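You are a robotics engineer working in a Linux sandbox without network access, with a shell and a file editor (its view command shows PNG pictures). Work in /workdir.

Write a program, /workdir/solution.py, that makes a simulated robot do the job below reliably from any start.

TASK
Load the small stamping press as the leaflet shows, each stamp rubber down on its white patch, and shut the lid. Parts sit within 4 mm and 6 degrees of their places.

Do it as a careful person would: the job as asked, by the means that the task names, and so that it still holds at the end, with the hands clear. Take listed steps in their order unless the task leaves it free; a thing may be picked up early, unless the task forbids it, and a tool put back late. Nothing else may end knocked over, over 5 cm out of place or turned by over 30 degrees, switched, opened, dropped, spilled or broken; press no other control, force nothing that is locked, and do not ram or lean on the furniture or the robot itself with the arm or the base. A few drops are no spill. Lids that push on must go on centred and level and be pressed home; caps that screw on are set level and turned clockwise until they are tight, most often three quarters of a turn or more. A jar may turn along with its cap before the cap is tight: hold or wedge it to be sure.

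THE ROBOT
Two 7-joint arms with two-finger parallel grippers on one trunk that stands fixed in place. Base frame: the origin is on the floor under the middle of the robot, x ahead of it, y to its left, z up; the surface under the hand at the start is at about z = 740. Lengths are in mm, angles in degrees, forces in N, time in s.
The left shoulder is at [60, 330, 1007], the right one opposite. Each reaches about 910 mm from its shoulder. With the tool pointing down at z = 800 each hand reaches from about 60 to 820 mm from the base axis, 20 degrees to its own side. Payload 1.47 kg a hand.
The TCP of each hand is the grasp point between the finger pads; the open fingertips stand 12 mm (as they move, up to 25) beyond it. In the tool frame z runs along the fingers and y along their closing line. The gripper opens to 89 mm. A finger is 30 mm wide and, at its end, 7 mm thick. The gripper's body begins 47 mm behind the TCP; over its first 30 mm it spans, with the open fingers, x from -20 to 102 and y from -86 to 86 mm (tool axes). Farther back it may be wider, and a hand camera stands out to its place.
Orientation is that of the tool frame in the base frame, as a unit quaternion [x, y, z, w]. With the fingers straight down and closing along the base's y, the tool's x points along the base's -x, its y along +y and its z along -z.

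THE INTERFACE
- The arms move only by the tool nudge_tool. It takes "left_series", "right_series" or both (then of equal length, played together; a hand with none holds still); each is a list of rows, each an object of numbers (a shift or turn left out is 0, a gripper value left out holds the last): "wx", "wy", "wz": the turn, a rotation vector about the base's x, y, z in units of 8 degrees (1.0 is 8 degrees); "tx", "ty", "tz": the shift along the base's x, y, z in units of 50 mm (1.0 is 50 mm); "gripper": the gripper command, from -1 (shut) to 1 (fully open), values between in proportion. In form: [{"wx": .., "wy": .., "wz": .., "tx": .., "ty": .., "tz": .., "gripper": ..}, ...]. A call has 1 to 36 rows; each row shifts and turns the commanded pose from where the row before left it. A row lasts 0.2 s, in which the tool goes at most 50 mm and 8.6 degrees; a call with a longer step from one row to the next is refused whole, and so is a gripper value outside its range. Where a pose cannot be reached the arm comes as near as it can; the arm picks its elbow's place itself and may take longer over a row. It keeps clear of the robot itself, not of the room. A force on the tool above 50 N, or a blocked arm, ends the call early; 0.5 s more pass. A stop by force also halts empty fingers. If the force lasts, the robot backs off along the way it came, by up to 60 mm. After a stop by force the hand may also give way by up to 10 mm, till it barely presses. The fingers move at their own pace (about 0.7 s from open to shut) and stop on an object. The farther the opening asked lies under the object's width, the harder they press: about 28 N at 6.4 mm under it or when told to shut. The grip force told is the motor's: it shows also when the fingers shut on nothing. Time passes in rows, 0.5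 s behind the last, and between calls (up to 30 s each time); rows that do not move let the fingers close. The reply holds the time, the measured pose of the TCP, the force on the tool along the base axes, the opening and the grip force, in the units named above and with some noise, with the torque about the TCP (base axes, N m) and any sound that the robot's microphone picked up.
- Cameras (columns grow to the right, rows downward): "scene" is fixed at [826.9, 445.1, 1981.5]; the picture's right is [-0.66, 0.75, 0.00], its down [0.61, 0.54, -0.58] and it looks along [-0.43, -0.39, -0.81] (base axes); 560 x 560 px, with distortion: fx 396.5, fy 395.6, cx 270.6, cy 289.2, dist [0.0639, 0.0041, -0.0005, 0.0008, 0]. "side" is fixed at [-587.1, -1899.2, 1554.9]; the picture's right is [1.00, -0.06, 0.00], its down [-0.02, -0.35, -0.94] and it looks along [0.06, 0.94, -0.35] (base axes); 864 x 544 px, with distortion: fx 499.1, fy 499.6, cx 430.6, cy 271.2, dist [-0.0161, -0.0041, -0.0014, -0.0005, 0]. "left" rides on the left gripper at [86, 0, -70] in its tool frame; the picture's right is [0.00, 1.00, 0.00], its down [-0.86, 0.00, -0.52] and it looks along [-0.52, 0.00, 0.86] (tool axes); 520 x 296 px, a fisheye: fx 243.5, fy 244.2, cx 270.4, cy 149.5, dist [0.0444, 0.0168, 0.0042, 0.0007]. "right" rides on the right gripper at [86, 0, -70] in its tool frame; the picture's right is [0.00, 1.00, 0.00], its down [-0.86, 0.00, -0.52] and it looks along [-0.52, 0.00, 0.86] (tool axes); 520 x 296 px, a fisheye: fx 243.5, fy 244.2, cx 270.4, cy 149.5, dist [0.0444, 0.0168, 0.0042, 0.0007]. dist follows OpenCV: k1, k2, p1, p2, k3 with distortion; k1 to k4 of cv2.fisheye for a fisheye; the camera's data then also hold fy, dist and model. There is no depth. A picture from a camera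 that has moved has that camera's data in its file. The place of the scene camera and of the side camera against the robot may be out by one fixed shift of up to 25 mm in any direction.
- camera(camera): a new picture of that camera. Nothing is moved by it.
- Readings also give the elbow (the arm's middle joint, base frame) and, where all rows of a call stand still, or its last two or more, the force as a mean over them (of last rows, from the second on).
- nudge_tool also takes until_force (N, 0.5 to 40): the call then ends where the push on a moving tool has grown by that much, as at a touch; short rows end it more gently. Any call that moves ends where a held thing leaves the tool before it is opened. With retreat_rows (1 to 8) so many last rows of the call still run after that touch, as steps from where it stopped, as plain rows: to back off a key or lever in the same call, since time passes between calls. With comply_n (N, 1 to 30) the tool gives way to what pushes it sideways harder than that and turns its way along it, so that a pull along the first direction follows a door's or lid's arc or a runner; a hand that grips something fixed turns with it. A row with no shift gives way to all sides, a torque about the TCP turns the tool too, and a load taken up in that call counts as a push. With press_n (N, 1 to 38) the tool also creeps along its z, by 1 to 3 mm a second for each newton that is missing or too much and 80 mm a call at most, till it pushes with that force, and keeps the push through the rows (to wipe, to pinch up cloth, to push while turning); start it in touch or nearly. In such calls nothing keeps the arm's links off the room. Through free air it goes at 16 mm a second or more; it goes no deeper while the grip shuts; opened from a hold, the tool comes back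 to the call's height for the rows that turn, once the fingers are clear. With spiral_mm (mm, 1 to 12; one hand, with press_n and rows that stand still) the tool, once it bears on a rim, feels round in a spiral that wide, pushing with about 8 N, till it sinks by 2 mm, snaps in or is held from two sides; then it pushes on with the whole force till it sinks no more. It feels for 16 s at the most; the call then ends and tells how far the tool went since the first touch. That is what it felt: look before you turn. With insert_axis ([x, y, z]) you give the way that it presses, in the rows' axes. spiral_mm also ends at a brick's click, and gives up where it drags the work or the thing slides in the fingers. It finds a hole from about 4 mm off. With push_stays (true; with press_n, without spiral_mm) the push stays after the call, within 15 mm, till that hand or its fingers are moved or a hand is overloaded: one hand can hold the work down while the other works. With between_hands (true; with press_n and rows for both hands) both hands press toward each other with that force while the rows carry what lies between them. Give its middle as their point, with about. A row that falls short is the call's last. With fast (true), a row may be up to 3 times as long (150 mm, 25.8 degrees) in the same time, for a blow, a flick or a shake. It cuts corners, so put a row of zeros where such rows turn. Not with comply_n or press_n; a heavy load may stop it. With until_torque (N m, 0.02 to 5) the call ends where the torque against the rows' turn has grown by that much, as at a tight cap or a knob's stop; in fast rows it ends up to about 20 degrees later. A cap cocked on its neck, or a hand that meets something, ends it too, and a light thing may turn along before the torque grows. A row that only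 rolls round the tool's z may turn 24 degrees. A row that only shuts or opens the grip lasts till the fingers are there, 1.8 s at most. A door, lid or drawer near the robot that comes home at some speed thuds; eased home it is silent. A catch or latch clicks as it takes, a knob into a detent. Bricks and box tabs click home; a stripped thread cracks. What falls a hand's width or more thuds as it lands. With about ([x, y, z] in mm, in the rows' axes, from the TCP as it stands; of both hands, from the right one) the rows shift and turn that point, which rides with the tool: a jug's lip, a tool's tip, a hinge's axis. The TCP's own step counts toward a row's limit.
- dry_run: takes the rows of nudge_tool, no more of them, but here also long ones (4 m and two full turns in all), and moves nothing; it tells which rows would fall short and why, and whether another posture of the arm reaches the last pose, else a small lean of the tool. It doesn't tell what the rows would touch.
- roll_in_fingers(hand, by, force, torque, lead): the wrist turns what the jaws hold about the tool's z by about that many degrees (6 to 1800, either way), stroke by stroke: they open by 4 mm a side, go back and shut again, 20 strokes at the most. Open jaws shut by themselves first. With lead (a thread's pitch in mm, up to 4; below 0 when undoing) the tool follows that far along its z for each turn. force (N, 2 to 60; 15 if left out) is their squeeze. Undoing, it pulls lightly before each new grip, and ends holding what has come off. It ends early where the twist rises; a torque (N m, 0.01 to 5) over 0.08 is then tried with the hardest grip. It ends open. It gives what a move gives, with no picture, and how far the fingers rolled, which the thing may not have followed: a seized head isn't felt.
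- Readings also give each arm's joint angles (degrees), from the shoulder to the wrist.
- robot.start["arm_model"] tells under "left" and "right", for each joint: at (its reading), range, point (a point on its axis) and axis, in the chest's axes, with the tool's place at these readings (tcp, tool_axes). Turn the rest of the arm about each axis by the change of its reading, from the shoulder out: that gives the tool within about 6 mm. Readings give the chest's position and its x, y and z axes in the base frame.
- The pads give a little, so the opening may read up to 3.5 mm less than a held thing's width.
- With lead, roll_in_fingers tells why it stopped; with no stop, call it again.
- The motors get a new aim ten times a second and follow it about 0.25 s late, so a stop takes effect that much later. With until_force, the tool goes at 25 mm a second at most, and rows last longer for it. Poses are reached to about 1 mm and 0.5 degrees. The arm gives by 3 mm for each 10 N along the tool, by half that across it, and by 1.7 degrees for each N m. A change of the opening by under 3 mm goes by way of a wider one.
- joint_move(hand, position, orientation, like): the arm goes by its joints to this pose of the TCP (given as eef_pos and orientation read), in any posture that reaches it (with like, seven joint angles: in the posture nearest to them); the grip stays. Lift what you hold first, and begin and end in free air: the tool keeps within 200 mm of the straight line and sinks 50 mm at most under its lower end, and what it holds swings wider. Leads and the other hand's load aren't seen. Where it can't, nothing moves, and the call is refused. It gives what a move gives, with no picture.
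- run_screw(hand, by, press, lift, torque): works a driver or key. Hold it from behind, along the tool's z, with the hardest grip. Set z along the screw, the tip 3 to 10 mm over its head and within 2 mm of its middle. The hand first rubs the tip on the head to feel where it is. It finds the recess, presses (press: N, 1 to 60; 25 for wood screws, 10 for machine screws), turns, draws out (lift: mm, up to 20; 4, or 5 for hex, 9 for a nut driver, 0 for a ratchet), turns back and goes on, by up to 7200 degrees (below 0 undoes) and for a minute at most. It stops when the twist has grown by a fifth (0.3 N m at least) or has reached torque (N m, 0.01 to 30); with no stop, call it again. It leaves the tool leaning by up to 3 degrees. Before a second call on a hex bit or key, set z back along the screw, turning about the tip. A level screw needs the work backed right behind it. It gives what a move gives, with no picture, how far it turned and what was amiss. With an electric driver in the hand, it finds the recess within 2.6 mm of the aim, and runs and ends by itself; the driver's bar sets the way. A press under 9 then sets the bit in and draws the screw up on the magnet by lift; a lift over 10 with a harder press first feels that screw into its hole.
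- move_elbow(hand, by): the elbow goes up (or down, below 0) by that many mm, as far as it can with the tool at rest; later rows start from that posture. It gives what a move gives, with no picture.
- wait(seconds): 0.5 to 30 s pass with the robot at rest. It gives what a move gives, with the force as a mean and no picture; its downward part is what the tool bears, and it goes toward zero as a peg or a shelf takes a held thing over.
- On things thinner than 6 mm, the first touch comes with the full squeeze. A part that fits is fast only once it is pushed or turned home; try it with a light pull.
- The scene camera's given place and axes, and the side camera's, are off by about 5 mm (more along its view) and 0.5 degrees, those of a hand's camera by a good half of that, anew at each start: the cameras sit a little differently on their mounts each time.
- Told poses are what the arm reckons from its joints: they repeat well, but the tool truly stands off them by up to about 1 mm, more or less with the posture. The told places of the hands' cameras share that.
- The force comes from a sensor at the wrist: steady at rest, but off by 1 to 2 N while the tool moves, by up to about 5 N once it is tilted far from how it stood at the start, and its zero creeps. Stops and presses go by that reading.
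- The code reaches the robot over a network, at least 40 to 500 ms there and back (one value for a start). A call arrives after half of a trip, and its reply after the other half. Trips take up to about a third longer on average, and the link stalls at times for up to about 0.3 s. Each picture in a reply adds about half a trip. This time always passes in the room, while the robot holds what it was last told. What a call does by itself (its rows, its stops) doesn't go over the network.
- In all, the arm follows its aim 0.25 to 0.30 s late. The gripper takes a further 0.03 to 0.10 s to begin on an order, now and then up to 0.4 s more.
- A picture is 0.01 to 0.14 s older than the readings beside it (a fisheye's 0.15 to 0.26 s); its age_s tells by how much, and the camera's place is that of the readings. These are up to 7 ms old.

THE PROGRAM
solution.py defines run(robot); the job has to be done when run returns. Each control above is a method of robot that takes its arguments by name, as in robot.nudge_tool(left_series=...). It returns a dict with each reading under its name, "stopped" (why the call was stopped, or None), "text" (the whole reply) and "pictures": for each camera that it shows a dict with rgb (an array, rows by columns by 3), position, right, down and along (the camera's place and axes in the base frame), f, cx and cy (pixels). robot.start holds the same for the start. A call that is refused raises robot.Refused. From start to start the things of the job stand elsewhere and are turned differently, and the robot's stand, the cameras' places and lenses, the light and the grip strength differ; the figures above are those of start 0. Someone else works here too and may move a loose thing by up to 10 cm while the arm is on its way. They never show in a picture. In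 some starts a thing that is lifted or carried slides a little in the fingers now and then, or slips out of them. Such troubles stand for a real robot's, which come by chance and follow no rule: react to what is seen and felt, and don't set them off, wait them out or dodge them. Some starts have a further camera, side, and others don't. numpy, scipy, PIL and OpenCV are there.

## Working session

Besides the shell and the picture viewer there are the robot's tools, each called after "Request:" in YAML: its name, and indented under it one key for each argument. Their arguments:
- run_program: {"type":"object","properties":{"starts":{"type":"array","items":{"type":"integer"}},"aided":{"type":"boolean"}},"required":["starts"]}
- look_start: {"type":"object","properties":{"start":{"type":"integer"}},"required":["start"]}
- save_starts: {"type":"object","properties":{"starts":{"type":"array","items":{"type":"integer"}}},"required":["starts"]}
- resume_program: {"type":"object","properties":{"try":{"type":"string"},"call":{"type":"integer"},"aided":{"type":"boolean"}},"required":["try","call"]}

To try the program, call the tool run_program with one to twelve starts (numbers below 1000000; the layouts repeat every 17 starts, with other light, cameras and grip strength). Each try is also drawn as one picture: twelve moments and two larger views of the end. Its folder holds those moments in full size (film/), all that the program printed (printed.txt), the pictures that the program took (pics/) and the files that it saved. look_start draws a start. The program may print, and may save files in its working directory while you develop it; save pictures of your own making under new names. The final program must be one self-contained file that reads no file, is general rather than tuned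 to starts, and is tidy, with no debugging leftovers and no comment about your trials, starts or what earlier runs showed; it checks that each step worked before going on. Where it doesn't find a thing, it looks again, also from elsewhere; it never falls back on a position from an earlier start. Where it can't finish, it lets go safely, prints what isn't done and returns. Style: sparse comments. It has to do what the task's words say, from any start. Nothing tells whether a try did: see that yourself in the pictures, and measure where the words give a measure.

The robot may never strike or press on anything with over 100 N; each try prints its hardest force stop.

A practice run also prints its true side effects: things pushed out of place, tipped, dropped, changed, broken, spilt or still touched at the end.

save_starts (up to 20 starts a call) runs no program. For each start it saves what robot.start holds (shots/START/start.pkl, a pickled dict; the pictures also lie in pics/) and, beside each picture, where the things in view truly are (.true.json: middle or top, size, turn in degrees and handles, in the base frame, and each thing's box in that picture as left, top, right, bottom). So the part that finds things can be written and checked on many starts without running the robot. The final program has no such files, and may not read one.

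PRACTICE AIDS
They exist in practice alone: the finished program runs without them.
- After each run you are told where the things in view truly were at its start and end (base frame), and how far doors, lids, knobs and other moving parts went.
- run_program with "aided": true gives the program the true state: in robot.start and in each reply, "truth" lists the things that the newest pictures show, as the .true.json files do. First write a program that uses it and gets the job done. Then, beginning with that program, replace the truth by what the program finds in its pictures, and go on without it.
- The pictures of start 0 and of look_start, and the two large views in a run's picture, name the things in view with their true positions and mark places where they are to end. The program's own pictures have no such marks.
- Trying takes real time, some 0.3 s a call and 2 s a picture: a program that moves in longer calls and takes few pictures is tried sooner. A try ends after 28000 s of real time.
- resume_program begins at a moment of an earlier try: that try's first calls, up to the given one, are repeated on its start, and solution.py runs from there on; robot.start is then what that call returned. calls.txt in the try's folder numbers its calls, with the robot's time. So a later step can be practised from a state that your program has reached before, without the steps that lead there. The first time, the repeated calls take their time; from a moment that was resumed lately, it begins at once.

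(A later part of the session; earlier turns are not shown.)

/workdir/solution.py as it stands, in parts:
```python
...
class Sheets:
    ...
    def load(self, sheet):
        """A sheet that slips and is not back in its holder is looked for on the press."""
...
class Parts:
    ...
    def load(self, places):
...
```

Request:
run_program:
  starts: [566,567,568,569,570,571,572,573]
  aided: true

```text
start 566: the program ran to its end; ended at 704 s after 445 calls; force stops 0; side effects: none; picture: runs/115_start566/film.png
truly, at the start (base frame, mm): small stamping press middle [678.0, -73.0, 749.0], turned -90.0 degrees; daisy rubber stamp middle [745.0, 262.0, 752.0], turned 90.0 degrees; butterfly rubber stamp middle [745.0, 198.0, 752.0], turned 90.0 degrees; star rubber stamp middle [746.0, 134.0, 752.0], turned 90.0 degrees; leaf rubber stamp middle [678.0, 270.0, 752.0], turned 90.0 degrees; heart rubber stamp middle [677.0, 222.0, 752.0], turned 90.0 degrees; greeting rubber stamp middle [678.0, 148.0, 752.0], turned 90.0 degrees; teal magnet middle [707.0, 355.0, 744.0], turned -148.0 degrees; teal magnet middle [523.0, 306.0, 744.0], turned -122.0 degrees; teal magnet middle [800.0, 170.0, 746.0], turned -96.0 degrees; teal magnet middle [552.0, 90.0, 751.0], turned 95.0 degrees; lilac card panel middle [639.0, -412.0, 803.0], turned -78.0 degrees; magnetic grid sheet middle [648.0, -451.0, 820.0], turned -78.0 degrees; thick foam pad middle [657.0, -490.0, 820.0], turned 102.0 degrees; small press lid middle [678.0, -262.0, 760.0], turned to 178.0 degrees (shut 0.0, open 178.0); stamp board middle [660.0, 200.0, 744.0], turned -90.0 degrees
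truly, at the end (base frame, mm): small stamping press middle [678.0, -73.0, 749.0], turned -90.0 degrees; daisy rubber stamp middle [745.0, 262.0, 752.0], turned 90.0 degrees; butterfly rubber stamp middle [745.0, 198.0, 752.0], turned 90.0 degrees; star rubber stamp middle [405.0, 263.0, 744.0], turned -114.0 degrees; leaf rubber stamp middle [678.0, 270.0, 752.0], turned 90.0 degrees; heart rubber stamp middle [370.0, 206.0, 744.0], turned -114.0 degrees; greeting rubber stamp middle [402.0, 360.0, 744.0], turned -171.0 degrees; teal magnet middle [523.0, 306.0, 744.0], turned -122.0 degrees; teal magnet middle [551.0, 90.0, 750.0], turned 95.0 degrees; lilac card panel middle [639.0, -412.0, 803.0], turned -78.0 degrees; magnetic grid sheet middle [648.0, -451.0, 820.0], turned -78.0 degrees; thick foam pad middle [657.0, -490.0, 820.0], turned 102.0 degrees; stamp board middle [660.0, 200.0, 744.0], turned -90.0 degrees; teal napkin middle [667.0, 462.0, 762.0], its own corners [[576.0, 526.0, 783.0], [590.0, 397.0, 744.0], [749.0, 404.0, 744.0], [724.0, 523.0, 744.0]], 29% lying open; slotted plinth middle [520.0, 125.0, 524.0], turned -90.0 degrees
truly, parts that move: small press lid turns from 0 (shut) to 178 (open) degrees: 178 at the start, 178 to 178 on the way, 178 at the end
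st:180>0>0 st:0>180>180 he:180>0>0 he:0>0>0 gr:None>0>0 gr:0>180>180
 338lost

start 567: the program ran to its end; ended at 689 s after 389 calls; force stops 0; side effects: none; picture: runs/115_start567/film.png
truly, at the start (base frame, mm): small stamping press middle [550.0, -2.0, 749.0], turned 92.0 degrees; daisy rubber stamp middle [745.0, 412.0, 752.0], turned 90.0 degrees; butterfly rubber stamp middle [745.0, 348.0, 752.0], turned 90.0 degrees; star rubber stamp middle [746.0, 284.0, 752.0], turned 90.0 degrees; leaf rubber stamp middle [678.0, 420.0, 752.0], turned 90.0 degrees; heart rubber stamp middle [677.0, 372.0, 752.0], turned 90.0 degrees; greeting rubber stamp middle [678.0, 298.0, 752.0], turned 90.0 degrees; teal magnet middle [619.0, 321.0, 752.0], turned -139.0 degrees; teal magnet middle [681.0, 517.0, 744.0], turned -50.0 degrees; teal magnet middle [581.0, 487.0, 744.0], turned 111.0 degrees; teal magnet middle [699.0, 100.0, 744.0], turned 105.0 degrees; lilac card panel middle [611.0, -245.0, 803.0], turned -67.0 degrees; magnetic grid sheet middle [627.0, -282.0, 820.0], turned -67.0 degrees; thick foam pad middle [642.0, -319.0, 820.0], turned 113.0 degrees; small press lid middle [544.0, 188.0, 760.0], turned to 178.0 degrees (shut 0.0, open 178.0); stamp board middle [660.0, 350.0, 744.0], turned -90.0 degrees
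truly, at the end (base frame, mm): 
truly, parts that move: small press lid turns from 0 (shut) to 178 (open) degrees: 178 at the start, 178 to 178 on the way, 178 at the end
he:180>0>0 he:0>90>180 bu:180>0>0 bu:0>180>180 le:180>0>0 le:0>None>None

start 568: the program ran to its end; ended at 657 s after 400 calls; force stops 0; side effects: none; picture: runs/115_start568/film.png
truly, at the start (base frame, mm): small stamping press middle [608.0, -35.0, 749.0], turned 171.0 degrees; daisy rubber stamp middle [695.0, 412.0, 752.0], turned 90.0 degrees; butterfly rubber stamp middle [695.0, 348.0, 752.0], turned 90.0 degrees; star rubber stamp middle [696.0, 284.0, 752.0], turned 90.0 degrees; leaf rubber stamp middle [628.0, 420.0, 752.0], turned 90.0 degrees; heart rubber stamp middle [627.0, 372.0, 752.0], turned 90.0 degrees; greeting rubber stamp middle [628.0, 298.0, 752.0], turned 90.0 degrees; teal magnet middle [525.0, 260.0, 752.0], turned -170.0 degrees; teal magnet middle [384.0, 363.0, 744.0], turned -1.0 degrees; teal magnet middle [450.0, 225.0, 744.0], turned 91.0 degrees; teal magnet middle [452.0, 85.0, 744.0], turned 56.0 degrees; lilac card panel middle [598.0, -253.0, 803.0], turned -77.0 degrees; magnetic grid sheet middle [607.0, -292.0, 820.0], turned -77.0 degrees; thick foam pad middle [615.0, -331.0, 820.0], turned 103.0 degrees; small press lid middle [421.0, -5.0, 760.0], turned to 178.0 degrees (shut 0.0, open 178.0); stamp board middle [610.0, 350.0, 744.0], turned -90.0 degrees
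truly, at the end (base frame, mm): small stamping press middle [608.0, -35.0, 749.0], turned 171.0 degrees; daisy rubber stamp middle [263.0, 111.0, 744.0], turned 94.0 degrees; butterfly rubber stamp middle [514.0, 156.0, 744.0], turned 178.0 degrees; star rubber stamp middle [382.0, 212.0, 744.0], turned -100.0 degrees; leaf rubber stamp middle [628.0, 420.0, 752.0], turned 90.0 degrees; heart rubber stamp middle [627.0, 372.0, 752.0], turned 90.0 degrees; greeting rubber stamp middle [628.0, 298.0, 752.0], turned 90.0 degrees; teal magnet middle [525.0, 260.0, 752.0], turned -170.0 degrees; teal magnet middle [384.0, 363.0, 744.0], turned -1.0 degrees; teal magnet middle [450.0, 225.0, 744.0], turned 91.0 degrees; teal magnet middle [452.0, 85.0, 744.0], turned 56.0 degrees; lilac card panel middle [598.0, -253.0, 803.0], turned -77.0 degrees; magnetic grid sheet middle [607.0, -292.0, 820.0], turned -77.0 degrees; thick foam pad middle [615.0, -331.0, 820.0], turned 103.0 degrees; small press lid middle [421.0, -5.0, 760.0], turned to 178.0 degrees (shut 0.0, open 178.0); stamp board middle [610.0, 350.0, 744.0], turned -90.0 degrees
truly, parts that move: small press lid turns from 0 (shut) to 178 (open) degrees: 178 at the start, 178 to 178 on the way, 178 at the end
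st:180>90>0 st:0>0>0 bu:180>0>0 bu:0>180>180 da:None>0>0 da:0>180>180

start 569: the program ran to its end; ended at 676 s after 443 calls; force stops 0; side effects: none; picture: runs/115_start569/film.png
truly, at the start (base frame, mm): small stamping press middle [524.0, -30.0, 749.0], turned 114.0 degrees; daisy rubber stamp middle [695.0, 362.0, 752.0], turned 90.0 degrees; butterfly rubber stamp middle [695.0, 298.0, 752.0], turned 90.0 degrees; star rubber stamp middle [696.0, 234.0, 752.0], turned 90.0 degrees; leaf rubber stamp middle [628.0, 370.0, 752.0], turned 90.0 degrees; heart rubber stamp middle [627.0, 322.0, 752.0], turned 90.0 degrees; greeting rubber stamp middle [628.0, 248.0, 752.0], turned 90.0 degrees; teal magnet middle [761.0, 440.0, 744.0], turned 138.0 degrees; teal magnet middle [723.0, 46.0, 744.0], turned -56.0 degrees; teal magnet middle [721.0, 110.0, 744.0], turned 83.0 degrees; teal magnet middle [678.0, 143.0, 744.0], turned 109.0 degrees; lilac card panel middle [578.0, -309.0, 803.0], turned -95.0 degrees; magnetic grid sheet middle [574.0, -349.0, 820.0], turned -95.0 degrees; thick foam pad middle [570.0, -389.0, 820.0], turned 85.0 degrees; stamp board middle [610.0, 300.0, 744.0], turned -90.0 degrees; small press lid middle [446.0, 143.0, 760.0], turned to 178.0 degrees (shut 0.0, open 178.0)
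truly, at the end (base frame, mm): small stamping press middle [524.0, -30.0, 749.0], turned 114.0 degrees; daisy rubber stamp middle [695.0, 362.0, 752.0], turned 90.0 degrees; butterfly rubber stamp middle [386.0, 341.0, 744.0], turned 168.0 degrees; star rubber stamp middle [327.0, 359.0, 744.0], turned 175.0 degrees; leaf rubber stamp middle [628.0, 370.0, 752.0], turned 90.0 degrees; heart rubber stamp middle [627.0, 322.0, 752.0], turned 90.0 degrees; greeting rubber stamp middle [356.0, 433.0, 744.0], turned 140.0 degrees; teal magnet middle [761.0, 440.0, 744.0], turned 138.0 degrees; teal magnet middle [723.0, 46.0, 744.0], turned -56.0 degrees; teal magnet middle [721.0, 110.0, 744.0], turned 83.0 degrees; teal magnet middle [678.0, 143.0, 744.0], turned 109.0 degrees; lilac card panel middle [578.0, -309.0, 803.0], turned -95.0 degrees; magnetic grid sheet middle [574.0, -349.0, 820.0], turned -95.0 degrees; thick foam pad middle [570.0, -389.0, 820.0], turned 85.0 degrees; small press lid middle [446.0, 143.0, 760.0], turned to 178.0 degrees (shut 0.0, open 178.0); stamp board middle [610.0, 300.0, 744.0], turned -90.0 degrees
truly, parts that move: small press lid turns from 0 (shut) to 178 (open) degrees: 178 at the start, 178 to 178 on the way, 178 at the end
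bu:180>0>0 bu:0>180>180 st:180>90>0 st:0>180>180 gr:180>0>0 gr:0>180>180

start 570: the program ran to its end; ended at 849 s after 408 calls; force stops 0; side effects: none; picture: runs/115_start570/film.png
truly, at the start (base frame, mm): small stamping press middle [555.0, 66.0, 749.0], turned -73.0 degrees; daisy rubber stamp middle [745.0, 412.0, 752.0], turned 90.0 degrees; butterfly rubber stamp middle [745.0, 348.0, 752.0], turned 90.0 degrees; star rubber stamp middle [746.0, 284.0, 752.0], turned 90.0 degrees; leaf rubber stamp middle [678.0, 420.0, 752.0], turned 90.0 degrees; heart rubber stamp middle [677.0, 372.0, 752.0], turned 90.0 degrees; greeting rubber stamp middle [678.0, 298.0, 752.0], turned 90.0 degrees; teal magnet middle [444.0, 241.0, 744.0], turned -154.0 degrees; teal magnet middle [683.0, 504.0, 744.0], turned 54.0 degrees; teal magnet middle [831.0, 427.0, 744.0], turned 144.0 degrees; teal magnet middle [530.0, 455.0, 750.0], turned 128.0 degrees; lilac card panel middle [638.0, -250.0, 803.0], turned -89.0 degrees; magnetic grid sheet middle [639.0, -290.0, 820.0], turned 91.0 degrees; thick foam pad middle [640.0, -330.0, 820.0], turned 92.0 degrees; small press lid middle [611.0, -115.0, 760.0], turned to 178.0 degrees (shut 0.0, open 178.0); sheet holder middle [639.0, -290.0, 756.0], turned -89.0 degrees
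truly, at the end (base frame, mm): small stamping press middle [555.0, 66.0, 749.0], turned -73.0 degrees; daisy rubber stamp middle [745.0, 412.0, 752.0], turned 90.0 degrees; butterfly rubber stamp middle [390.0, 463.0, 744.0], turned 124.0 degrees; leaf rubber stamp middle [678.0, 420.0, 752.0], turned 90.0 degrees; heart rubber stamp middle [677.0, 372.0, 752.0], turned 90.0 degrees; greeting rubber stamp middle [388.0, 441.0, 749.0], turned 153.0 degrees; teal magnet middle [444.0, 241.0, 744.0], turned -154.0 degrees; teal magnet middle [683.0, 504.0, 744.0], turned 54.0 degrees; teal magnet middle [831.0, 427.0, 744.0], turned 144.0 degrees; teal magnet middle [529.0, 455.0, 750.0], turned 127.0 degrees; lilac card panel middle [638.0, -250.0, 803.0], turned -89.0 degrees; magnetic grid sheet middle [639.0, -290.0, 820.0], turned 91.0 degrees; thick foam pad middle [640.0, -330.0, 820.0], turned 92.0 degrees; small press lid middle [611.0, -115.0, 760.0], turned to 178.0 degrees (shut 0.0, open 178.0); sheet holder middle [639.0, -290.0, 756.0], turned -89.0 degrees; cut-out holder middle [570.0, 45.0, 529.0], turned -90.0 degrees
truly, parts that move: small press lid turns from 0 (shut) to 178 (open) degrees: 178 at the start, 178 to 178 on the way, 178 at the end
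st:180>0>0 st:0>180>180 bu:180>0>0 bu:0>180>180 gr:180>90>90 T

start 571: the program ran to its end; ended at 704 s after 400 calls; force stops 0; side effects: none; picture: runs/115_start571/film.png
truly, at the start (base frame, mm): small stamping press middle [406.0, 0.0, 749.0], turned 79.0 degrees; daisy rubber stamp middle [695.0, 412.0, 752.0], turned 90.0 degrees; butterfly rubber stamp middle [695.0, 348.0, 752.0], turned 90.0 degrees; star rubber stamp middle [696.0, 284.0, 752.0], turned 90.0 degrees; leaf rubber stamp middle [628.0, 420.0, 752.0], turned 90.0 degrees; heart rubber stamp middle [627.0, 372.0, 752.0], turned 90.0 degrees; greeting rubber stamp middle [628.0, 298.0, 752.0], turned 90.0 degrees; teal magnet middle [446.0, 206.0, 744.0], turned -30.0 degrees; teal magnet middle [755.0, 360.0, 744.0], turned -135.0 degrees; teal magnet middle [460.0, 282.0, 744.0], turned -84.0 degrees; teal magnet middle [384.0, 310.0, 744.0], turned 97.0 degrees; lilac card panel middle [579.0, -231.0, 803.0], turned -114.0 degrees; magnetic grid sheet middle [562.0, -268.0, 820.0], turned -114.0 degrees; thick foam pad middle [546.0, -304.0, 820.0], turned 66.0 degrees; sheet holder middle [562.0, -268.0, 756.0], turned -114.0 degrees; stamp board middle [610.0, 350.0, 744.0], turned -90.0 degrees
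truly, at the end (base frame, mm): small stamping press middle [406.0, 0.0, 749.0], turned 79.0 degrees; daisy rubber stamp middle [695.0, 412.0, 752.0], turned 90.0 degrees; butterfly rubber stamp middle [409.0, 442.0, 744.0], turned 126.0 degrees; star rubber stamp middle [283.0, 456.0, 744.0], turned -136.0 degrees; leaf rubber stamp middle [629.0, 118.0, 744.0], turned -22.0 degrees; greeting rubber stamp middle [628.0, 298.0, 752.0], turned 90.0 degrees; teal magnet middle [446.0, 206.0, 744.0], turned -30.0 degrees; teal magnet middle [320.0, 383.0, 744.0], turned 97.0 degrees; lilac card panel middle [579.0, -231.0, 803.0], turned -114.0 degrees; magnetic grid sheet middle [562.0, -268.0, 820.0], turned -114.0 degrees; thick foam pad middle [546.0, -304.0, 820.0], turned 66.0 degrees; small press lid middle [441.0, 187.0, 760.0], turned to 178.0 degrees (shut 0.0, open 178.0); press leaflet middle [856.0, 56.0, 873.0], turned -89.0 degrees; stamp board middle [610.0, 350.0, 744.0], turned -90.0 degrees; sheet holder middle [562.0, -268.0, 756.0], turned -114.0 degrees
truly, parts that move: small press lid turns from 0 (shut) to 178 (open) degrees: 178 at the start, 178 to 178 on the way, 178 at the end
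st:180>90>0 st:0>90>180 bu:180>0>0 bu:0>180>180 le:180>20>0

start 572: the program ran to its end; ended at 823 s after 453 calls; force stops 0; side effects: none; picture: runs/115_start572/film.png
truly, at the start (base frame, mm): small stamping press middle [587.0, -175.0, 749.0], turned 165.0 degrees; daisy rubber stamp middle [695.0, 312.0, 752.0], turned 90.0 degrees; butterfly rubber stamp middle [695.0, 248.0, 752.0], turned 90.0 degrees; star rubber stamp middle [696.0, 184.0, 752.0], turned 90.0 degrees; leaf rubber stamp middle [628.0, 320.0, 752.0], turned 90.0 degrees; heart rubber stamp middle [627.0, 272.0, 752.0], turned 90.0 degrees; greeting rubber stamp middle [628.0, 198.0, 752.0], turned 90.0 degrees; teal magnet middle [493.0, 320.0, 752.0], turned 131.0 degrees; teal magnet middle [452.0, 63.0, 744.0], turned 148.0 degrees; teal magnet middle [643.0, 127.0, 748.0], turned 57.0 degrees; teal magnet middle [766.0, 303.0, 744.0], turned -90.0 degrees; lilac card panel middle [616.0, -370.0, 803.0], turned -98.0 degrees; magnetic grid sheet middle [610.0, -410.0, 820.0], turned -98.0 degrees; thick foam pad middle [605.0, -449.0, 820.0], turned 82.0 degrees; sheet holder middle [610.0, -410.0, 756.0], turned -98.0 degrees; small press lid middle [404.0, -126.0, 760.0], turned to 178.0 degrees (shut 0.0, open 178.0)
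truly, at the end (base frame, mm): small stamping press middle [587.0, -175.0, 749.0], turned 165.0 degrees; daisy rubber stamp middle [695.0, 312.0, 752.0], turned 90.0 degrees; butterfly rubber stamp middle [420.0, 285.0, 744.0], turned 120.0 degrees; star rubber stamp middle [290.0, 314.0, 744.0], turned -73.0 degrees; leaf rubber stamp middle [371.0, 281.0, 744.0], turned 16.0 degrees; heart rubber stamp middle [627.0, 272.0, 752.0], turned 90.0 degrees; greeting rubber stamp middle [628.0, 198.0, 752.0], turned 90.0 degrees; teal magnet middle [493.0, 320.0, 752.0], turned 131.0 degrees; teal magnet middle [452.0, 63.0, 744.0], turned 148.0 degrees; teal magnet middle [643.0, 127.0, 748.0], turned 57.0 degrees; teal magnet middle [766.0, 303.0, 744.0], turned -90.0 degrees; lilac card panel middle [616.0, -370.0, 803.0], turned -98.0 degrees; magnetic grid sheet middle [610.0, -410.0, 820.0], turned -98.0 degrees; thick foam pad middle [605.0, -449.0, 820.0], turned 82.0 degrees; stamp board middle [610.0, 250.0, 744.0], turned -90.0 degrees; teal napkin middle [616.0, 512.0, 762.0], its own corners [[526.0, 576.0, 783.0], [540.0, 447.0, 744.0], [699.0, 454.0, 744.0], [674.0, 573.0, 744.0]], 29% lying open
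truly, parts that move: small press lid turns from 0 (shut) to 178 (open) degrees: 178 at the start, 178 to 178 on the way, 178 at the end
bu:180>0>0 bu:0>180>180 st:0>180>180 st:180>0>0 le:None>0>0 le:0>0>0
 366lost

start 573: the program ran to its end; ended at 764 s after 430 calls; force stops 0; side effects: none; picture: runs/115_start573/film.png
truly, at the start (base frame, mm): small stamping press middle [604.0, -25.0, 749.0], turned 148.0 degrees; daisy rubber stamp middle [745.0, 362.0, 752.0], turned 90.0 degrees; butterfly rubber stamp middle [745.0, 298.0, 752.0], turned 90.0 degrees; star rubber stamp middle [747.0, 234.0, 752.0], turned 90.0 degrees; leaf rubber stamp middle [678.0, 370.0, 752.0], turned 90.0 degrees; heart rubber stamp middle [678.0, 322.0, 752.0], turned 90.0 degrees; greeting rubber stamp middle [678.0, 248.0, 752.0], turned 90.0 degrees; teal magnet middle [685.0, 167.0, 744.0], turned -113.0 degrees; teal magnet middle [825.0, 398.0, 744.0], turned 10.0 degrees; teal magnet middle [524.0, 368.0, 749.0], turned -140.0 degrees; teal magnet middle [395.0, 282.0, 744.0], turned -171.0 degrees; lilac card panel middle [666.0, -291.0, 803.0], turned -81.0 degrees; magnetic grid sheet middle [672.0, -331.0, 820.0], turned -81.0 degrees; thick foam pad middle [678.0, -370.0, 820.0], turned 99.0 degrees; small press lid middle [443.0, 76.0, 760.0], turned to 178.0 degrees (shut 0.0, open 178.0); stamp board middle [660.0, 300.0, 744.0], turned -90.0 degrees
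truly, at the end (base frame, mm): small stamping press middle [604.0, -25.0, 749.0], turned 148.0 degrees; daisy rubber stamp middle [745.0, 362.0, 752.0], turned 90.0 degrees; butterfly rubber stamp middle [471.0, 382.0, 744.0], turned 120.0 degrees; star rubber stamp middle [747.0, 234.0, 752.0], turned 90.0 degrees; leaf rubber stamp middle [374.0, 382.0, 744.0], turned 28.0 degrees; heart rubber stamp middle [480.0, 331.0, 744.0], turned 46.0 degrees; greeting rubber stamp middle [678.0, 248.0, 752.0], turned 90.0 degrees; teal magnet middle [685.0, 167.0, 744.0], turned -113.0 degrees; teal magnet middle [825.0, 398.0, 744.0], turned 10.0 degrees; teal magnet middle [524.0, 368.0, 749.0], turned -140.0 degrees; teal magnet middle [395.0, 282.0, 744.0], turned -171.0 degrees; lilac card panel middle [666.0, -291.0, 803.0], turned -81.0 degrees; magnetic grid sheet middle [672.0, -331.0, 820.0], turned -81.0 degrees; thick foam pad middle [678.0, -370.0, 820.0], turned 99.0 degrees; small press lid middle [443.0, 76.0, 760.0], turned to 178.0 degrees (shut 0.0, open 178.0); stamp board middle [660.0, 300.0, 744.0], turned -90.0 degrees
truly, parts that move: small press lid turns from 0 (shut) to 178 (open) degrees: 178 at the start, 178 to 178 on the way, 178 at the end
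bu:180>0>0 bu:0>180>180 he:180>180>180 he:180>180>180 le:180>0>0 le:0>0>0
```

```bash
cd /workdir && for s in 570 571 573; do echo == $s; grep -E "FOUND|LANDED|FLIP|ASIDE|MISS|TROUBLE|brush|NOTE|STOP|REFUSED| put " runs/115_start$s/trace.txt | cut -c1-190 | tail -32; done; grep -hE "NOTE|STOP|REFUSED" runs/115_start*/trace.txt | cut -c1-140
```

```text
== 570
203 put [-0.4 -0.8 -5.2] [-0.4 -0.5 -0.6]  l o28.7 |star r hand[14.1 -1.6 21.5] y-86 t69 |panel  hand[-252.9 -113.9   21. ] y12 t0
  LANDED (0, 15, -1)
218 brush [10.6 49.5  0.7]  l o9.4
  FLIP st:180>0>0 [1. 0. 0.]
  FOUND the star stamp True [443.7 412.2 743.8] 143 true ([444.0, 414.0, 744.0], -1.0, 0)
271 put [-0.2 -0.2 -5.9] [-0.1  1.   0.3]  r o28.7 |star r hand[11.6 -0.8 24.2] y83 t110
  LANDED (180, 13, 1)
  FLIP st:0>180>180 [ 2. -0.  0.]
  FOUND the star stamp False [367.6 397.4 745.2] -21 true ([369.0, 397.0, 744.0], 87.0, 180)
  FOUND the butterfly stamp False [744.4 348.5 753. ] -90 true ([745.0, 348.0, 752.0], 90.0, 180)
333 put [-0.6 -0.1 -1.1] [-0.7  0.   0.4]  l o25.9 |butter hand[ 0.4 -0.1 22.2] y-0 t179
  ASIDE 17
  FOUND the butterfly stamp False [439.3 335.  745. ] -40 true ([439.0, 335.0, 744.0], 140.0, 180)
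384 put [ 0.1 -0.1 -4.7] [-0.4  0.  -0.3]  l o25.9 |butter hand[13.8  0.3 22.7] y-1 t70
  LANDED (0, 20, 2)
399 brush [-42.8  24.7  -0.2]  l o10.1
  FLIP bu:180>0>0 [-5.  1.  0.]
  FOUND the butterfly stamp True [426.7 423.6 744. ] 154 true ([427.0, 423.0, 744.0], 154.0, 0)
448 put [-0.4  0.6 -5.1] [-0.3  0.1  0. ]  l o25.9 |butter hand[13.4 -0.2 23.2] y-2 t110
  LANDED (180, 17, -1)
463 brush [ 40.  -28.8  -0.8]  l o10.1
  FLIP bu:0>180>180 [ 1. -2.  0.]
  FOUND the butterfly stamp False [392.7 460.6 745.4] -47 true ([393.0, 460.0, 744.0], 134.0, 180)
  FOUND the greeting stamp False [677.9 298.6 752.8] -90 true ([678.0, 298.0, 752.0], 90.0, 180)
514 put [ 0.  -0.2 -0.7] [-0.9  0.8  0.3]  l o17.8 |greeti hand[-0.6 -0.6 22.8] y-0 t180
  ASIDE 22
  FOUND the greeting stamp False [440.2 334.8 745.6] -40 true ([440.0, 334.0, 744.0], 140.0, 180)
564 put [ 0.4  0.6 -4.7] [-0.9 -0.1 -0.5]  l o17.8 |greeti hand[14.1 -0.2 23.2] y1 t70
  LANDED (90, 25, 2)
579 brush [-43.   24.8  -0.3]  l o10.1
  FLIP gr:180>90>90 [-44.  23.   5.]
  TROUBLE the greeting stamp is not to be found
== 571
  FOUND the star stamp False [284.1 454.7 744.6] 44 true ([283.0, 456.0, 744.0], -136.0, 180)
  FOUND the butterfly stamp False [694.1 347.7 753.2] -90 true ([695.0, 348.0, 752.0], 90.0, 180)
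323 put [-0.1  0.4 -0.8] [-0.1 -0.3  0.1]  l o25.9 |butter hand[-1.1  0.4 22.5] y1 t179
  ASIDE 15
  FOUND the butterfly stamp False [420.6 384.7 744.7] -39 true ([421.0, 385.0, 744.0], 141.0, 180)
375 put [ 0.5  0.6 -5.4] [-0.8  2.   2.4]  l o25.9 |small  [  3.5   0.  753. ] y0 t3 |butter hand[12.9  0.  23.3] y-0 t70
  LANDED (0, 16, 0)
390 brush [ 32.6 -38.5  -1.3]  l o10.0
  FLIP bu:180>0>0 [ 1. -1.  0.]
  FOUND the butterfly stamp True [370.1 397.7 743.4] 143 true ([371.0, 398.0, 744.0], 142.0, 0)
436 put [-0.   0.2 -4.8] [-0.6  0.1 -0.2]  l o25.9
  LANDED (180, 16, -2)
451 brush [ 33.8 -37.2   0.2]  l o10.0
  FLIP bu:0>180>180 [-1. -2.  0.]
  FOUND the butterfly stamp False [409.1 441.  744.3] -53 true ([409.0, 442.0, 744.0], 126.0, 180)
  FOUND the leaf stamp False [627.4 419.3 752.9] -89 true ([628.0, 420.0, 752.0], 90.0, 180)
506 put [-0.1  0.5 -1.1] [-0.4  0.3  1.3]  l o19.6 |leaf r hand[ 0.4 -0.3 22.4] y-77 t178
  ASIDE 22
  FOUND the leaf stamp False [375.3 380.8 746. ] -39 true ([375.0, 381.0, 744.0], 140.0, 180)
564 put [ 0.1  0.2 -5.2] [ 0.1 -0.3  0.1]  l o19.2 |leaf r hand[13.  -0.  24.5] y-84 t70
  LANDED (20, 13, 0)
579 brush [13.4 47.6 -0.4]  l o10.4
  FLIP le:180>20>0 [3. 8. 0.]
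  FOUND the leaf stamp True [321.1 417.8 743.8] -142 true ([322.0, 418.0, 744.0], 38.0, 0)
  MISS the leaf stamp is no longer there
  FOUND the leaf stamp True [321.  418.1 744.9] -140 true ([322.0, 418.0, 744.0], 38.0, 0)
  MISS the fingers got no hold of the leaf stamp
  FOUND the leaf stamp True [321.1 417.8 744.9] -140 true ([322.0, 418.0, 744.0], 38.0, 0)
  MISS the fingers got no hold of the leaf stamp
  FOUND the leaf stamp True [320.9 417.9 744.9] -140 true ([322.0, 418.0, 744.0], 38.0, 0)
700 put [ 0.1 -0.5 -0.8] [-0.8  0.1  0.8]  l o14.8 |leaf r hand[25.5  0.8 15.1] y84 t2 |press  [ 144.3 -431.   873. ] y-168 t0
  ASIDE 16
== 573
  FOUND the butterfly stamp True [417.6 347.7 744.9] 140 true ([418.0, 348.0, 744.0], 139.0, 0)
248 put [ 0.2  0.6 -5. ] [0.3 0.5 0. ]  l o26.0 |butter hand[13.5 -0.6 23.6] y2 t110
  LANDED (180, 17, 0)
263 brush [ 31.6 -38.8  -0.6]  l o9.9
  FLIP bu:0>180>180 [ 1. -2.  0.]
  FOUND the butterfly stamp False [471.  381.7 745.3] -60 true ([471.0, 382.0, 744.0], 120.0, 180)
  FOUND the heart stamp False [677.1 321.5 753.1] -90 true ([677.0, 322.0, 752.0], 90.0, 180)
315 put [-0.1 -0.1  0.1] [0.1 0.6 0.2]  l o24.8 |heart  hand[ 0.   0.1 23.5] y1 t180
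  ASIDE 15
  FOUND the heart stamp False [469.8 279.7 744.8] -39 true ([470.0, 280.0, 744.0], 141.0, 180)
364 put [-0.7  0.3 -5.9] [0.1 0.7 0. ]  l o25.2 |heart  hand[12.5  0.5 23.6] y-0 t71
  LANDED (180, -13, 13)
378 brush [ 32.3 -37.6  -0.3]  l o9.7
  FLIP he:180>180>180 [-8. 30.  0.]
  FOUND the heart stamp False [421.2 359.  745.3] 70 true ([421.0, 359.0, 744.0], -110.0, 180)
464 put [ 0.3 -0.2 -5.8] [0.1 0.2 0.3]  r o24.8 |heart  hand[13.3 -0.2 23.8] y2 t70
  LANDED (180, -21, -7)
  FLIP he:180>180>180 [28. 24.  0.]
  FOUND the heart stamp False [479.5 329.9 744.6] -134 true ([480.0, 331.0, 744.0], 46.0, 180)
  FOUND the leaf stamp False [677.8 369.6 753. ] -89 true ([678.0, 370.0, 752.0], 90.0, 180)
559 put [ 0.   0.  -1.5] [-0.6  0.4  0. ]  l o19.6 |leaf r hand[ 1.4 -0.3 22. ] y-76 t180
  ASIDE 15
  FOUND the leaf stamp False [410.2 339.9 744.9] -38 true ([411.0, 341.0, 744.0], 141.0, 180)
610 put [-0.4 -1.  -4.7] [-0.5  0.8 -0.4]  l o19.6 |leaf r hand[12.9  0.2 22.5] y-84 t70
  LANDED (0, 17, 2)
624 brush [45.  21.  -0.4]  l o10.4
  FLIP le:180>0>0 [1. 2. 0.]
  FOUND the leaf stamp True [383.8 393.1 743.5] 136 true ([384.0, 393.0, 744.0], -46.0, 0)
706 put [31.5 -9.8 23.2] [ 0.6 -1.   0.5]  r o19.2 |leaf r hand[13.  -0.9 23.4] y-78 t76
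  LANDED (0, -2, 31)
  FLIP le:0>0>0 [ 27. -23.   0.]
  FOUND the leaf stamp True [373.5 381.6 743.5] -152 true ([374.0, 382.0, 744.0], 28.0, 0)
338 STOP nudge_tool stopped in row 13 (right hand): the held thing left the tool; the commanded pose is now the measured one
481 NOTE nudge_tool the left forearm leant on something, up to 61 N
481 STOP nudge_tool stopped in row 8 (left hand): the arm was blocked (forearm on something outside); the commanded pose is now the measured
483 NOTE nudge_tool the left forearm leant on something, up to 53 N
REFUSED joint_move it found no way there; nothing moved
REFUSED joint_move it found no way there; nothing moved
REFUSED joint_move it found no way there; nothing moved
REFUSED joint_move it found no way there; nothing moved
REFUSED joint_move it found no way there; nothing moved
REFUSED joint_move it found no way there; nothing moved
REFUSED joint_move it found no way there; nothing moved
REFUSED joint_move it found no way there; nothing moved
REFUSED joint_move it found no way there; nothing moved
REFUSED joint_move it found no way there; nothing moved
REFUSED joint_move it found no way there; nothing moved
REFUSED joint_move it found no way there; nothing moved
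REFUSED joint_move it found no way there; nothing moved
REFUSED joint_move it found no way there; nothing moved
REFUSED joint_move it found no way there; nothing moved
REFUSED joint_move it found no way there; nothing moved
REFUSED joint_move it found no way there; nothing moved
REFUSED joint_move it found no way there; nothing moved
REFUSED joint_move it found no way there; nothing moved
REFUSED joint_move it found no way there; nothing moved
REFUSED joint_move it found no way there; nothing moved
REFUSED joint_move it found no way there; nothing moved
REFUSED joint_move it found no way there; nothing moved
REFUSED joint_move it found no way there; nothing moved
REFUSED joint_move it found no way there; nothing moved
REFUSED joint_move it found no way there; nothing moved
REFUSED joint_move it found no way there; nothing moved
REFUSED joint_move it found no way there; nothing moved
366 STOP nudge_tool stopped in row 23 (left hand): the held thing left the tool; the commanded pose is now the measured one
548 NOTE nudge_tool the left forearm leant on something, up to 39 N
553 NOTE joint_move the left forearm leant on something, up to 49 N
REFUSED joint_move it found no way there; nothing moved
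```

```bash
cd /workdir && grep -lE "leant" runs/115_start*/trace.txt; for f in $(grep -lE "leant" runs/115_start*/trace.txt); do echo == $f; grep -B14 -A6 "leant" $f | grep -v REFUSED | cut -c1-170; done; grep -c REFUSED runs/115_start*/trace.txt; ls runs/115_start567
```

```text
runs/115_start566/trace.txt
runs/115_start572/trace.txt
== runs/115_start566/trace.txt
409 refit the heart stamp 1.0 0.92 -0.08  l o29.6
416 down -0.57 25 30 2.5  l o29.6
417 held  l o24.7 |heart  hand[13.2 -0.1 23.8] y-0 t180
431 put [-0.1 -0.1 -0.6] [ 0.1 -0.4 -0.2]  l o24.7 |heart  hand[12.9  0.3 23.6] y0 t180
431 release 0  l o24.7
  ASIDE 20
441 inspect the heart stamp [445.  204.  745.2] 116 [0. 0. 1.] 1.0  l o29.6
  FOUND the heart stamp False [445.  204.  745.2] 116 true ([445.0, 204.0, 744.0], -64.0, 180)
447 refit the heart stamp 0.99 1.7 0.01  l o33.4
454 down -1.5 25 34 3.5  l o33.4
455 held  l o25.1 |heart  hand[13.2  0.4 22.4] y0 t178
474 put [ 0.   0.3 -5.1] [-0.6 -0.8 -0.9]  l o25.1 |heart  hand[13.1 -0.7 22.6] y0 t70
474 release 0  l o25.1
  LANDED (0, 11, -6)
481 NOTE nudge_tool the left forearm leant on something, up to 61 N
481 STOP nudge_tool stopped in row 8 (left hand): the arm was blocked (forearm on something outside); the commanded pose is now the measured
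483 NOTE nudge_tool the left forearm leant on something, up to 53 N
483 brush [ 12.4 -13.1  47.6]  l o9.5
  FLIP he:180>0>0 [-6. -4.  0.]
494 inspect the heart stamp [388.3 179.5 743.7] -53 [-0.1 -0.   1. ] 0.92  l o9.5
  FOUND the heart stamp True [388.3 179.5 743.7] -53 true ([388.0, 180.0, 744.0], -54.0, 0)
502 refit the heart stamp 0.63 0.31 -0.99  r o33.8
511 down -0.03 25 34 3.5  r o33.8
== runs/115_start572/trace.txt
463 put [-0.1  0.7 -4.8] [0.2 0.2 0. ]  l o28.7 |star r hand[12.7  0.4 21.4] y0 t109
463 release 0  l o28.7
  LANDED (180, 18, -1)
478 brush [ 24.4 -43.7   0.2]  l o9.6
  FLIP st:0>180>180 [ 1. -3.  0.]
491 inspect the star stamp [312.8 270.9 745. ] -150 [-0. -0.  1.] 1.0  l o9.6
  FOUND the star stamp False [312.8 270.9 745. ] -150 true ([313.0, 270.0, 744.0], -42.0, 180)
499 refit the star stamp 1.0 1.7 -0.04  l o37.6
510 down -1.8 29 38 3.5  l o37.6
512 held  l o28.7 |star r hand[13.1 -0.1 21.8] y-0 t179
532 put [-0.1 -0.4 -4.9] [ 0.3  0.2 -0.1]  l o28.7 |star r hand[12.7  0.5 21.4] y-1 t71
532 release 0  l o28.7
  LANDED (0, 15, 1)
546 brush [ 30.7 -39.9   0.6]  l o9.6
548 NOTE nudge_tool the left forearm leant on something, up to 39 N
  FLIP st:180>0>0 [1. 1. 0.]
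553 NOTE joint_move the left forearm leant on something, up to 49 N
560 inspect the star stamp [289.2 313.4 743.3] 71 [0. 0. 1.] 0.94  r o88.8
  FOUND the star stamp True [289.2 313.4 743.3] 71 true ([290.0, 314.0, 744.0], -73.0, 0)
573 inspect the leaf stamp [627.4 320.2 753.2] -89 [0. 0. 1.] 0.99  l o9.6
  FOUND the leaf stamp False [627.4 320.2 753.2] -89 true ([628.0, 320.0, 752.0], 90.0, 180)
581 refit the leaf stamp 0.96 0.62 -0.57  l o27.7
runs/115_start566/trace.txt:0
runs/115_start567/trace.txt:0
runs/115_start568/trace.txt:0
runs/115_start569/trace.txt:28
runs/115_start570/trace.txt:0
runs/115_start571/trace.txt:0
runs/115_start572/trace.txt:1
runs/115_start573/trace.txt:0
calls.txt
film
film.png
log.pkl
pics
printed.txt
solution.py
trace.txt
```

```bash
cd /workdir && awk '$0 ~ /47[0-9]\.|48[0-9]\./' runs/115_start566/calls.txt | cut -c1-260 | head -30; echo; head -3 runs/115_start566/calls.txt; ls runs/115_start566/film
```

```text
293 473.5 s nudge_tool
294 474.5 s nudge_tool
295 475.9 s nudge_tool
296 477.0 s nudge_tool
297 477.1 s camera
298 478.2 s nudge_tool
299 481.1 s nudge_tool
300 483.2 s nudge_tool
301 484.4 s nudge_tool
302 484.5 s camera
303 485.6 s joint_move
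304 489.2 s joint_move

1 0.1 s camera
2 0.2 s camera
3 4.0 s joint_move
00_0s.png
01_42s.png
02_117s.png
03_163s.png
04_209s.png
05_309s.png
06_404s.png
07_539s.png
08_591s.png
09_641s.png
10_692s.png
11_704s.png
```

View /workdir/runs/115_start566/film.png

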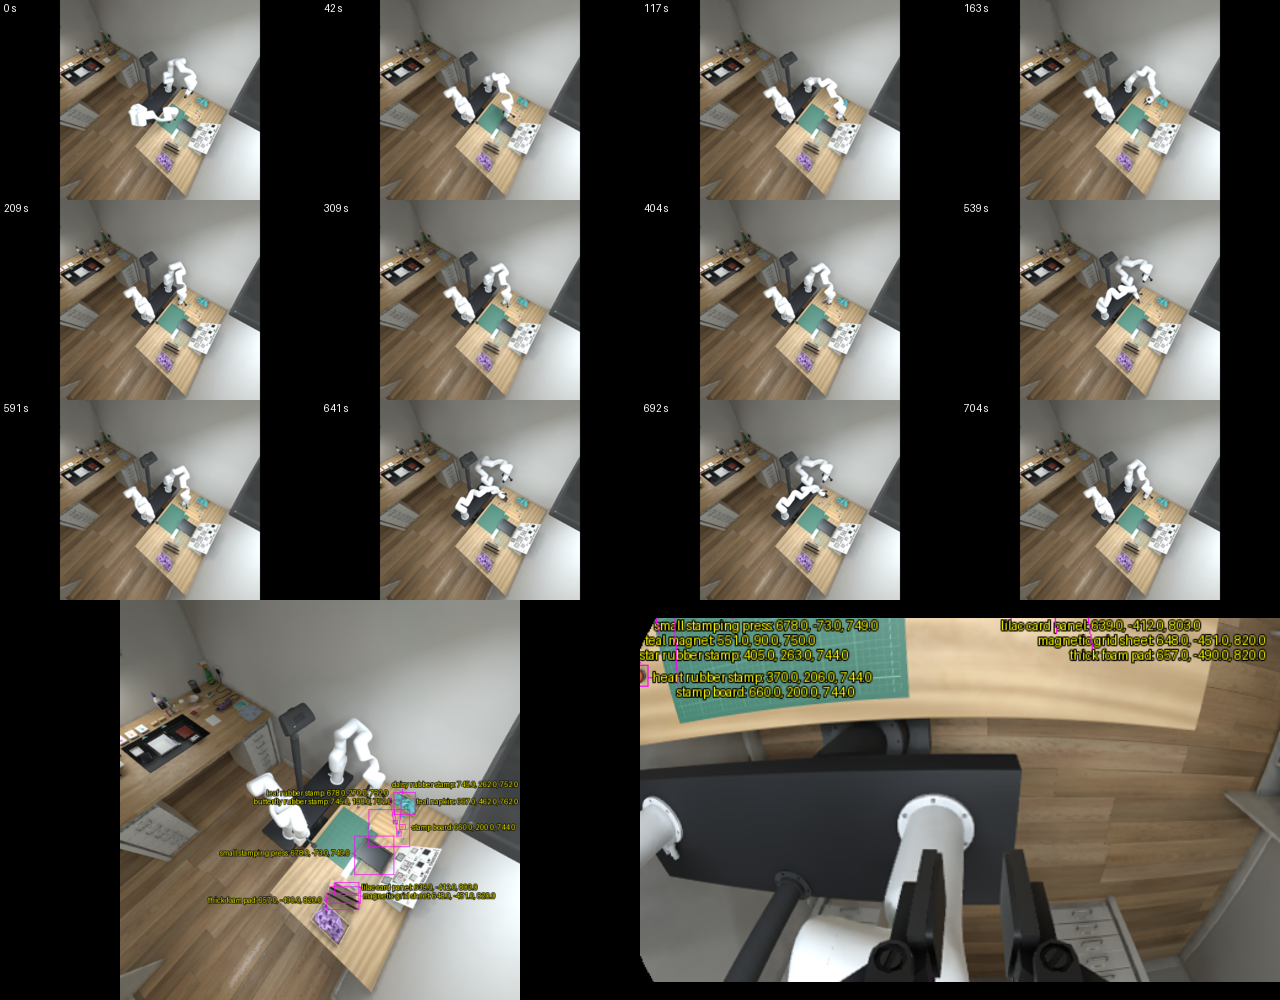

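```bash
cd /workdir && cat > dev/r_lean.py <<'EOF'

def run(robot):
    st=dict(robot.start)
    print({k:v for k,v in st.items() if k.startswith('left')}, st['text'][:600])
EOF
cp solution.py /tmp/harness115.py; cp dev/r_lean.py solution.py; python3 - <<'EOF'
import pickle,sys
sys.path.insert(0,'/tmp')
d=pickle.load(open('runs/115_start566/log.pkl','rb'))
print(len(d['log']), d['log'][0].keys())
EOF
grep -n "def find_wall" -A28 dev/p2*.py | cut -d- -f3- | head -50
```

```text
62 dict_keys(['tag', 't', 'side', 'pic', 'tool', 'opening', 'truth', 'extra', 'press', 'card'])
dev/p2d.py:11:def find_wall(views):
    """The wall stands at the table's left edge; the box begins a little before it."""
    points = plane((380, 700), (140, 300), 5, TABLE)
    wood = np.nan_to_num(fused(views, points, wooden) - 0.4).mean(1)
    return Box(Pose.flat(500, points[np.cumsum(wood).argmax(), 0, 1] + 480, 1000), (2000, 500, 2000))


def find_leaflet(views):
    """The near sheet of the leaflet's tent leans away from a straight foot."""
    def white(view):
        return grey(view) * ramp(view.logs.mean(2) - np.percentile(view.logs, 70), -0.45, -0.2)

    def marks(view, pose, reach):
        edges = np.r_[line((0, -210, 0), (0, 210, 0), -X, 10),
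                      *(line((0, s * 210, 0), (70, s * 210, 137), s * Y, 10) for s in (-1, 1))]
        return [find_edges(view, pose, edges, white(view), reach, 0.3)]

    points, kernel = plane((780, 0), (180, 500), 5, TABLE), np.zeros((101, 13), np.float32)
    kernel[8:-8, 6:], kernel[8:-8, :6], kernel[:5, 6:9], kernel[-5:, 6:9] = 1, -1, -2, -2
    paper = np.nan_to_num(fused(views, points, white) - 0.5).astype(np.float32)
    score = cv2.filter2D(paper, -1, kernel / np.abs(kernel).sum())
    if score.max() < 0.15:
        return None
    guess = Pose.flat(*points.reshape(-1, 3)[score.argmax()])
    foot, _ = fit_marks(views, guess, marks, (15, 15, 0, 0, 0, 3), (14, 8, 4))
    return Box(foot @ Pose(np.zeros(3), rot(Y, 27)) @ Pose.flat(60, 0, 148), (60, 212, 152))


def fit_tray(views, guesses):
```

Request:
resume_program:
  try: "115_start566"
  call: 299

```text
start 566: the program ran to its end; ended at 479 s after 0 calls; force stops 0; side effects: pressed on wallx+ with the arm or base; picture: runs/116_start566/film.png
truly, at the start (base frame, mm): small stamping press middle [678.0, -73.0, 749.0], turned -90.0 degrees; daisy rubber stamp middle [745.0, 262.0, 752.0], turned 90.0 degrees; butterfly rubber stamp middle [745.0, 198.0, 752.0], turned 90.0 degrees; star rubber stamp middle [746.0, 134.0, 752.0], turned 90.0 degrees; leaf rubber stamp middle [678.0, 270.0, 752.0], turned 90.0 degrees; heart rubber stamp middle [677.0, 222.0, 752.0], turned 90.0 degrees; greeting rubber stamp middle [678.0, 148.0, 752.0], turned 90.0 degrees; teal magnet middle [707.0, 355.0, 744.0], turned -148.0 degrees; teal magnet middle [523.0, 306.0, 744.0], turned -122.0 degrees; teal magnet middle [800.0, 170.0, 746.0], turned -96.0 degrees; teal magnet middle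 [552.0, 90.0, 751.0], turned 95.0 degrees; lilac card panel middle [639.0, -412.0, 803.0], turned -78.0 degrees; magnetic grid sheet middle [648.0, -451.0, 820.0], turned -78.0 degrees; thick foam pad middle [657.0, -490.0, 820.0], turned 102.0 degrees; small press lid middle [678.0, -262.0, 760.0], turned to 178.0 degrees (shut 0.0, open 178.0); stamp board middle [660.0, 200.0, 744.0], turned -90.0 degrees
truly, at the end (base frame, mm): small stamping press middle [678.0, -73.0, 749.0], turned -90.0 degrees; daisy rubber stamp middle [745.0, 262.0, 752.0], turned 90.0 degrees; butterfly rubber stamp middle [745.0, 198.0, 752.0], turned 90.0 degrees; star rubber stamp middle [405.0, 263.0, 744.0], turned -114.0 degrees; leaf rubber stamp middle [678.0, 270.0, 752.0], turned 90.0 degrees; heart rubber stamp middle [437.0, 194.0, 744.0], turned 133.0 degrees; greeting rubber stamp middle [678.0, 148.0, 752.0], turned 90.0 degrees; teal magnet middle [707.0, 355.0, 744.0], turned -148.0 degrees; teal magnet middle [523.0, 306.0, 744.0], turned -122.0 degrees; teal magnet middle [800.0, 170.0, 746.0], turned -96.0 degrees; teal magnet middle [552.0, 90.0, 751.0], turned 95.0 degrees; lilac card panel middle [639.0, -412.0, 803.0], turned -78.0 degrees; magnetic grid sheet middle [648.0, -451.0, 820.0], turned -78.0 degrees; thick foam pad middle [657.0, -490.0, 820.0], turned 102.0 degrees; stamp board middle [660.0, 200.0, 744.0], turned -90.0 degrees; slotted plinth middle [520.0, 125.0, 524.0], turned -90.0 degrees
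truly, parts that move: small press lid turns from 0 (shut) to 178 (open) degrees: 178 at the start, 178 to 178 on the way, 178 at the end
{'left_eef_pos': [363.3, 181.4, 846.9], 'left_orientation': [0.232, 0.963, 0.034, -0.136], 'left_ft_force': [-0.3, 0.0, -0.8], 'left_torque': [0.03, 0.02, 0.0], 'left_opening': 9.9, 'left_gripper_force': 0.1, 'left_joint angles': [-62.1, 48.2, 95.4, 135.4, -44.6, 77.5, -143.3], 'left_elbow': [207.0, 496.0, 1206.1], "left joints allow a turn about the tool's z of": [40.0, -350.0]} t: 479.4
left_eef_pos: [363.3, 181.4, 846.9]
left_orientation: [0.232, 0.963, 0.034, -0.136]
left_ft_force: [-0.3, 0.0, -0.8]
left_torque: [0.03, 0.02, 0.0]
left_opening: 9.9
left_gripper_force: 0.1
left_joint angles: [-62.1, 48.2, 95.4, 135.4, -44.6, 77.5, -143.3]
left_elbow: [207.0, 496.0, 1206.1]
right_eef_pos: [260.2, -389.4, 1080.4]
right_orientation: [1.0, 0.001, 0.002, -0.001]
right_ft_force: [0.4, 0.5, -0.4]
right_torque: [-0.09, 0.06, 0.0]
right_opening: 0.0
right_gripper_force: 22.1
right_joint angles: [-15.8, -53.3, -0.5, 139.0, -0.2, 94.1, -16.3]
right_elbow: [-136.0, -275.0, 1224.
```

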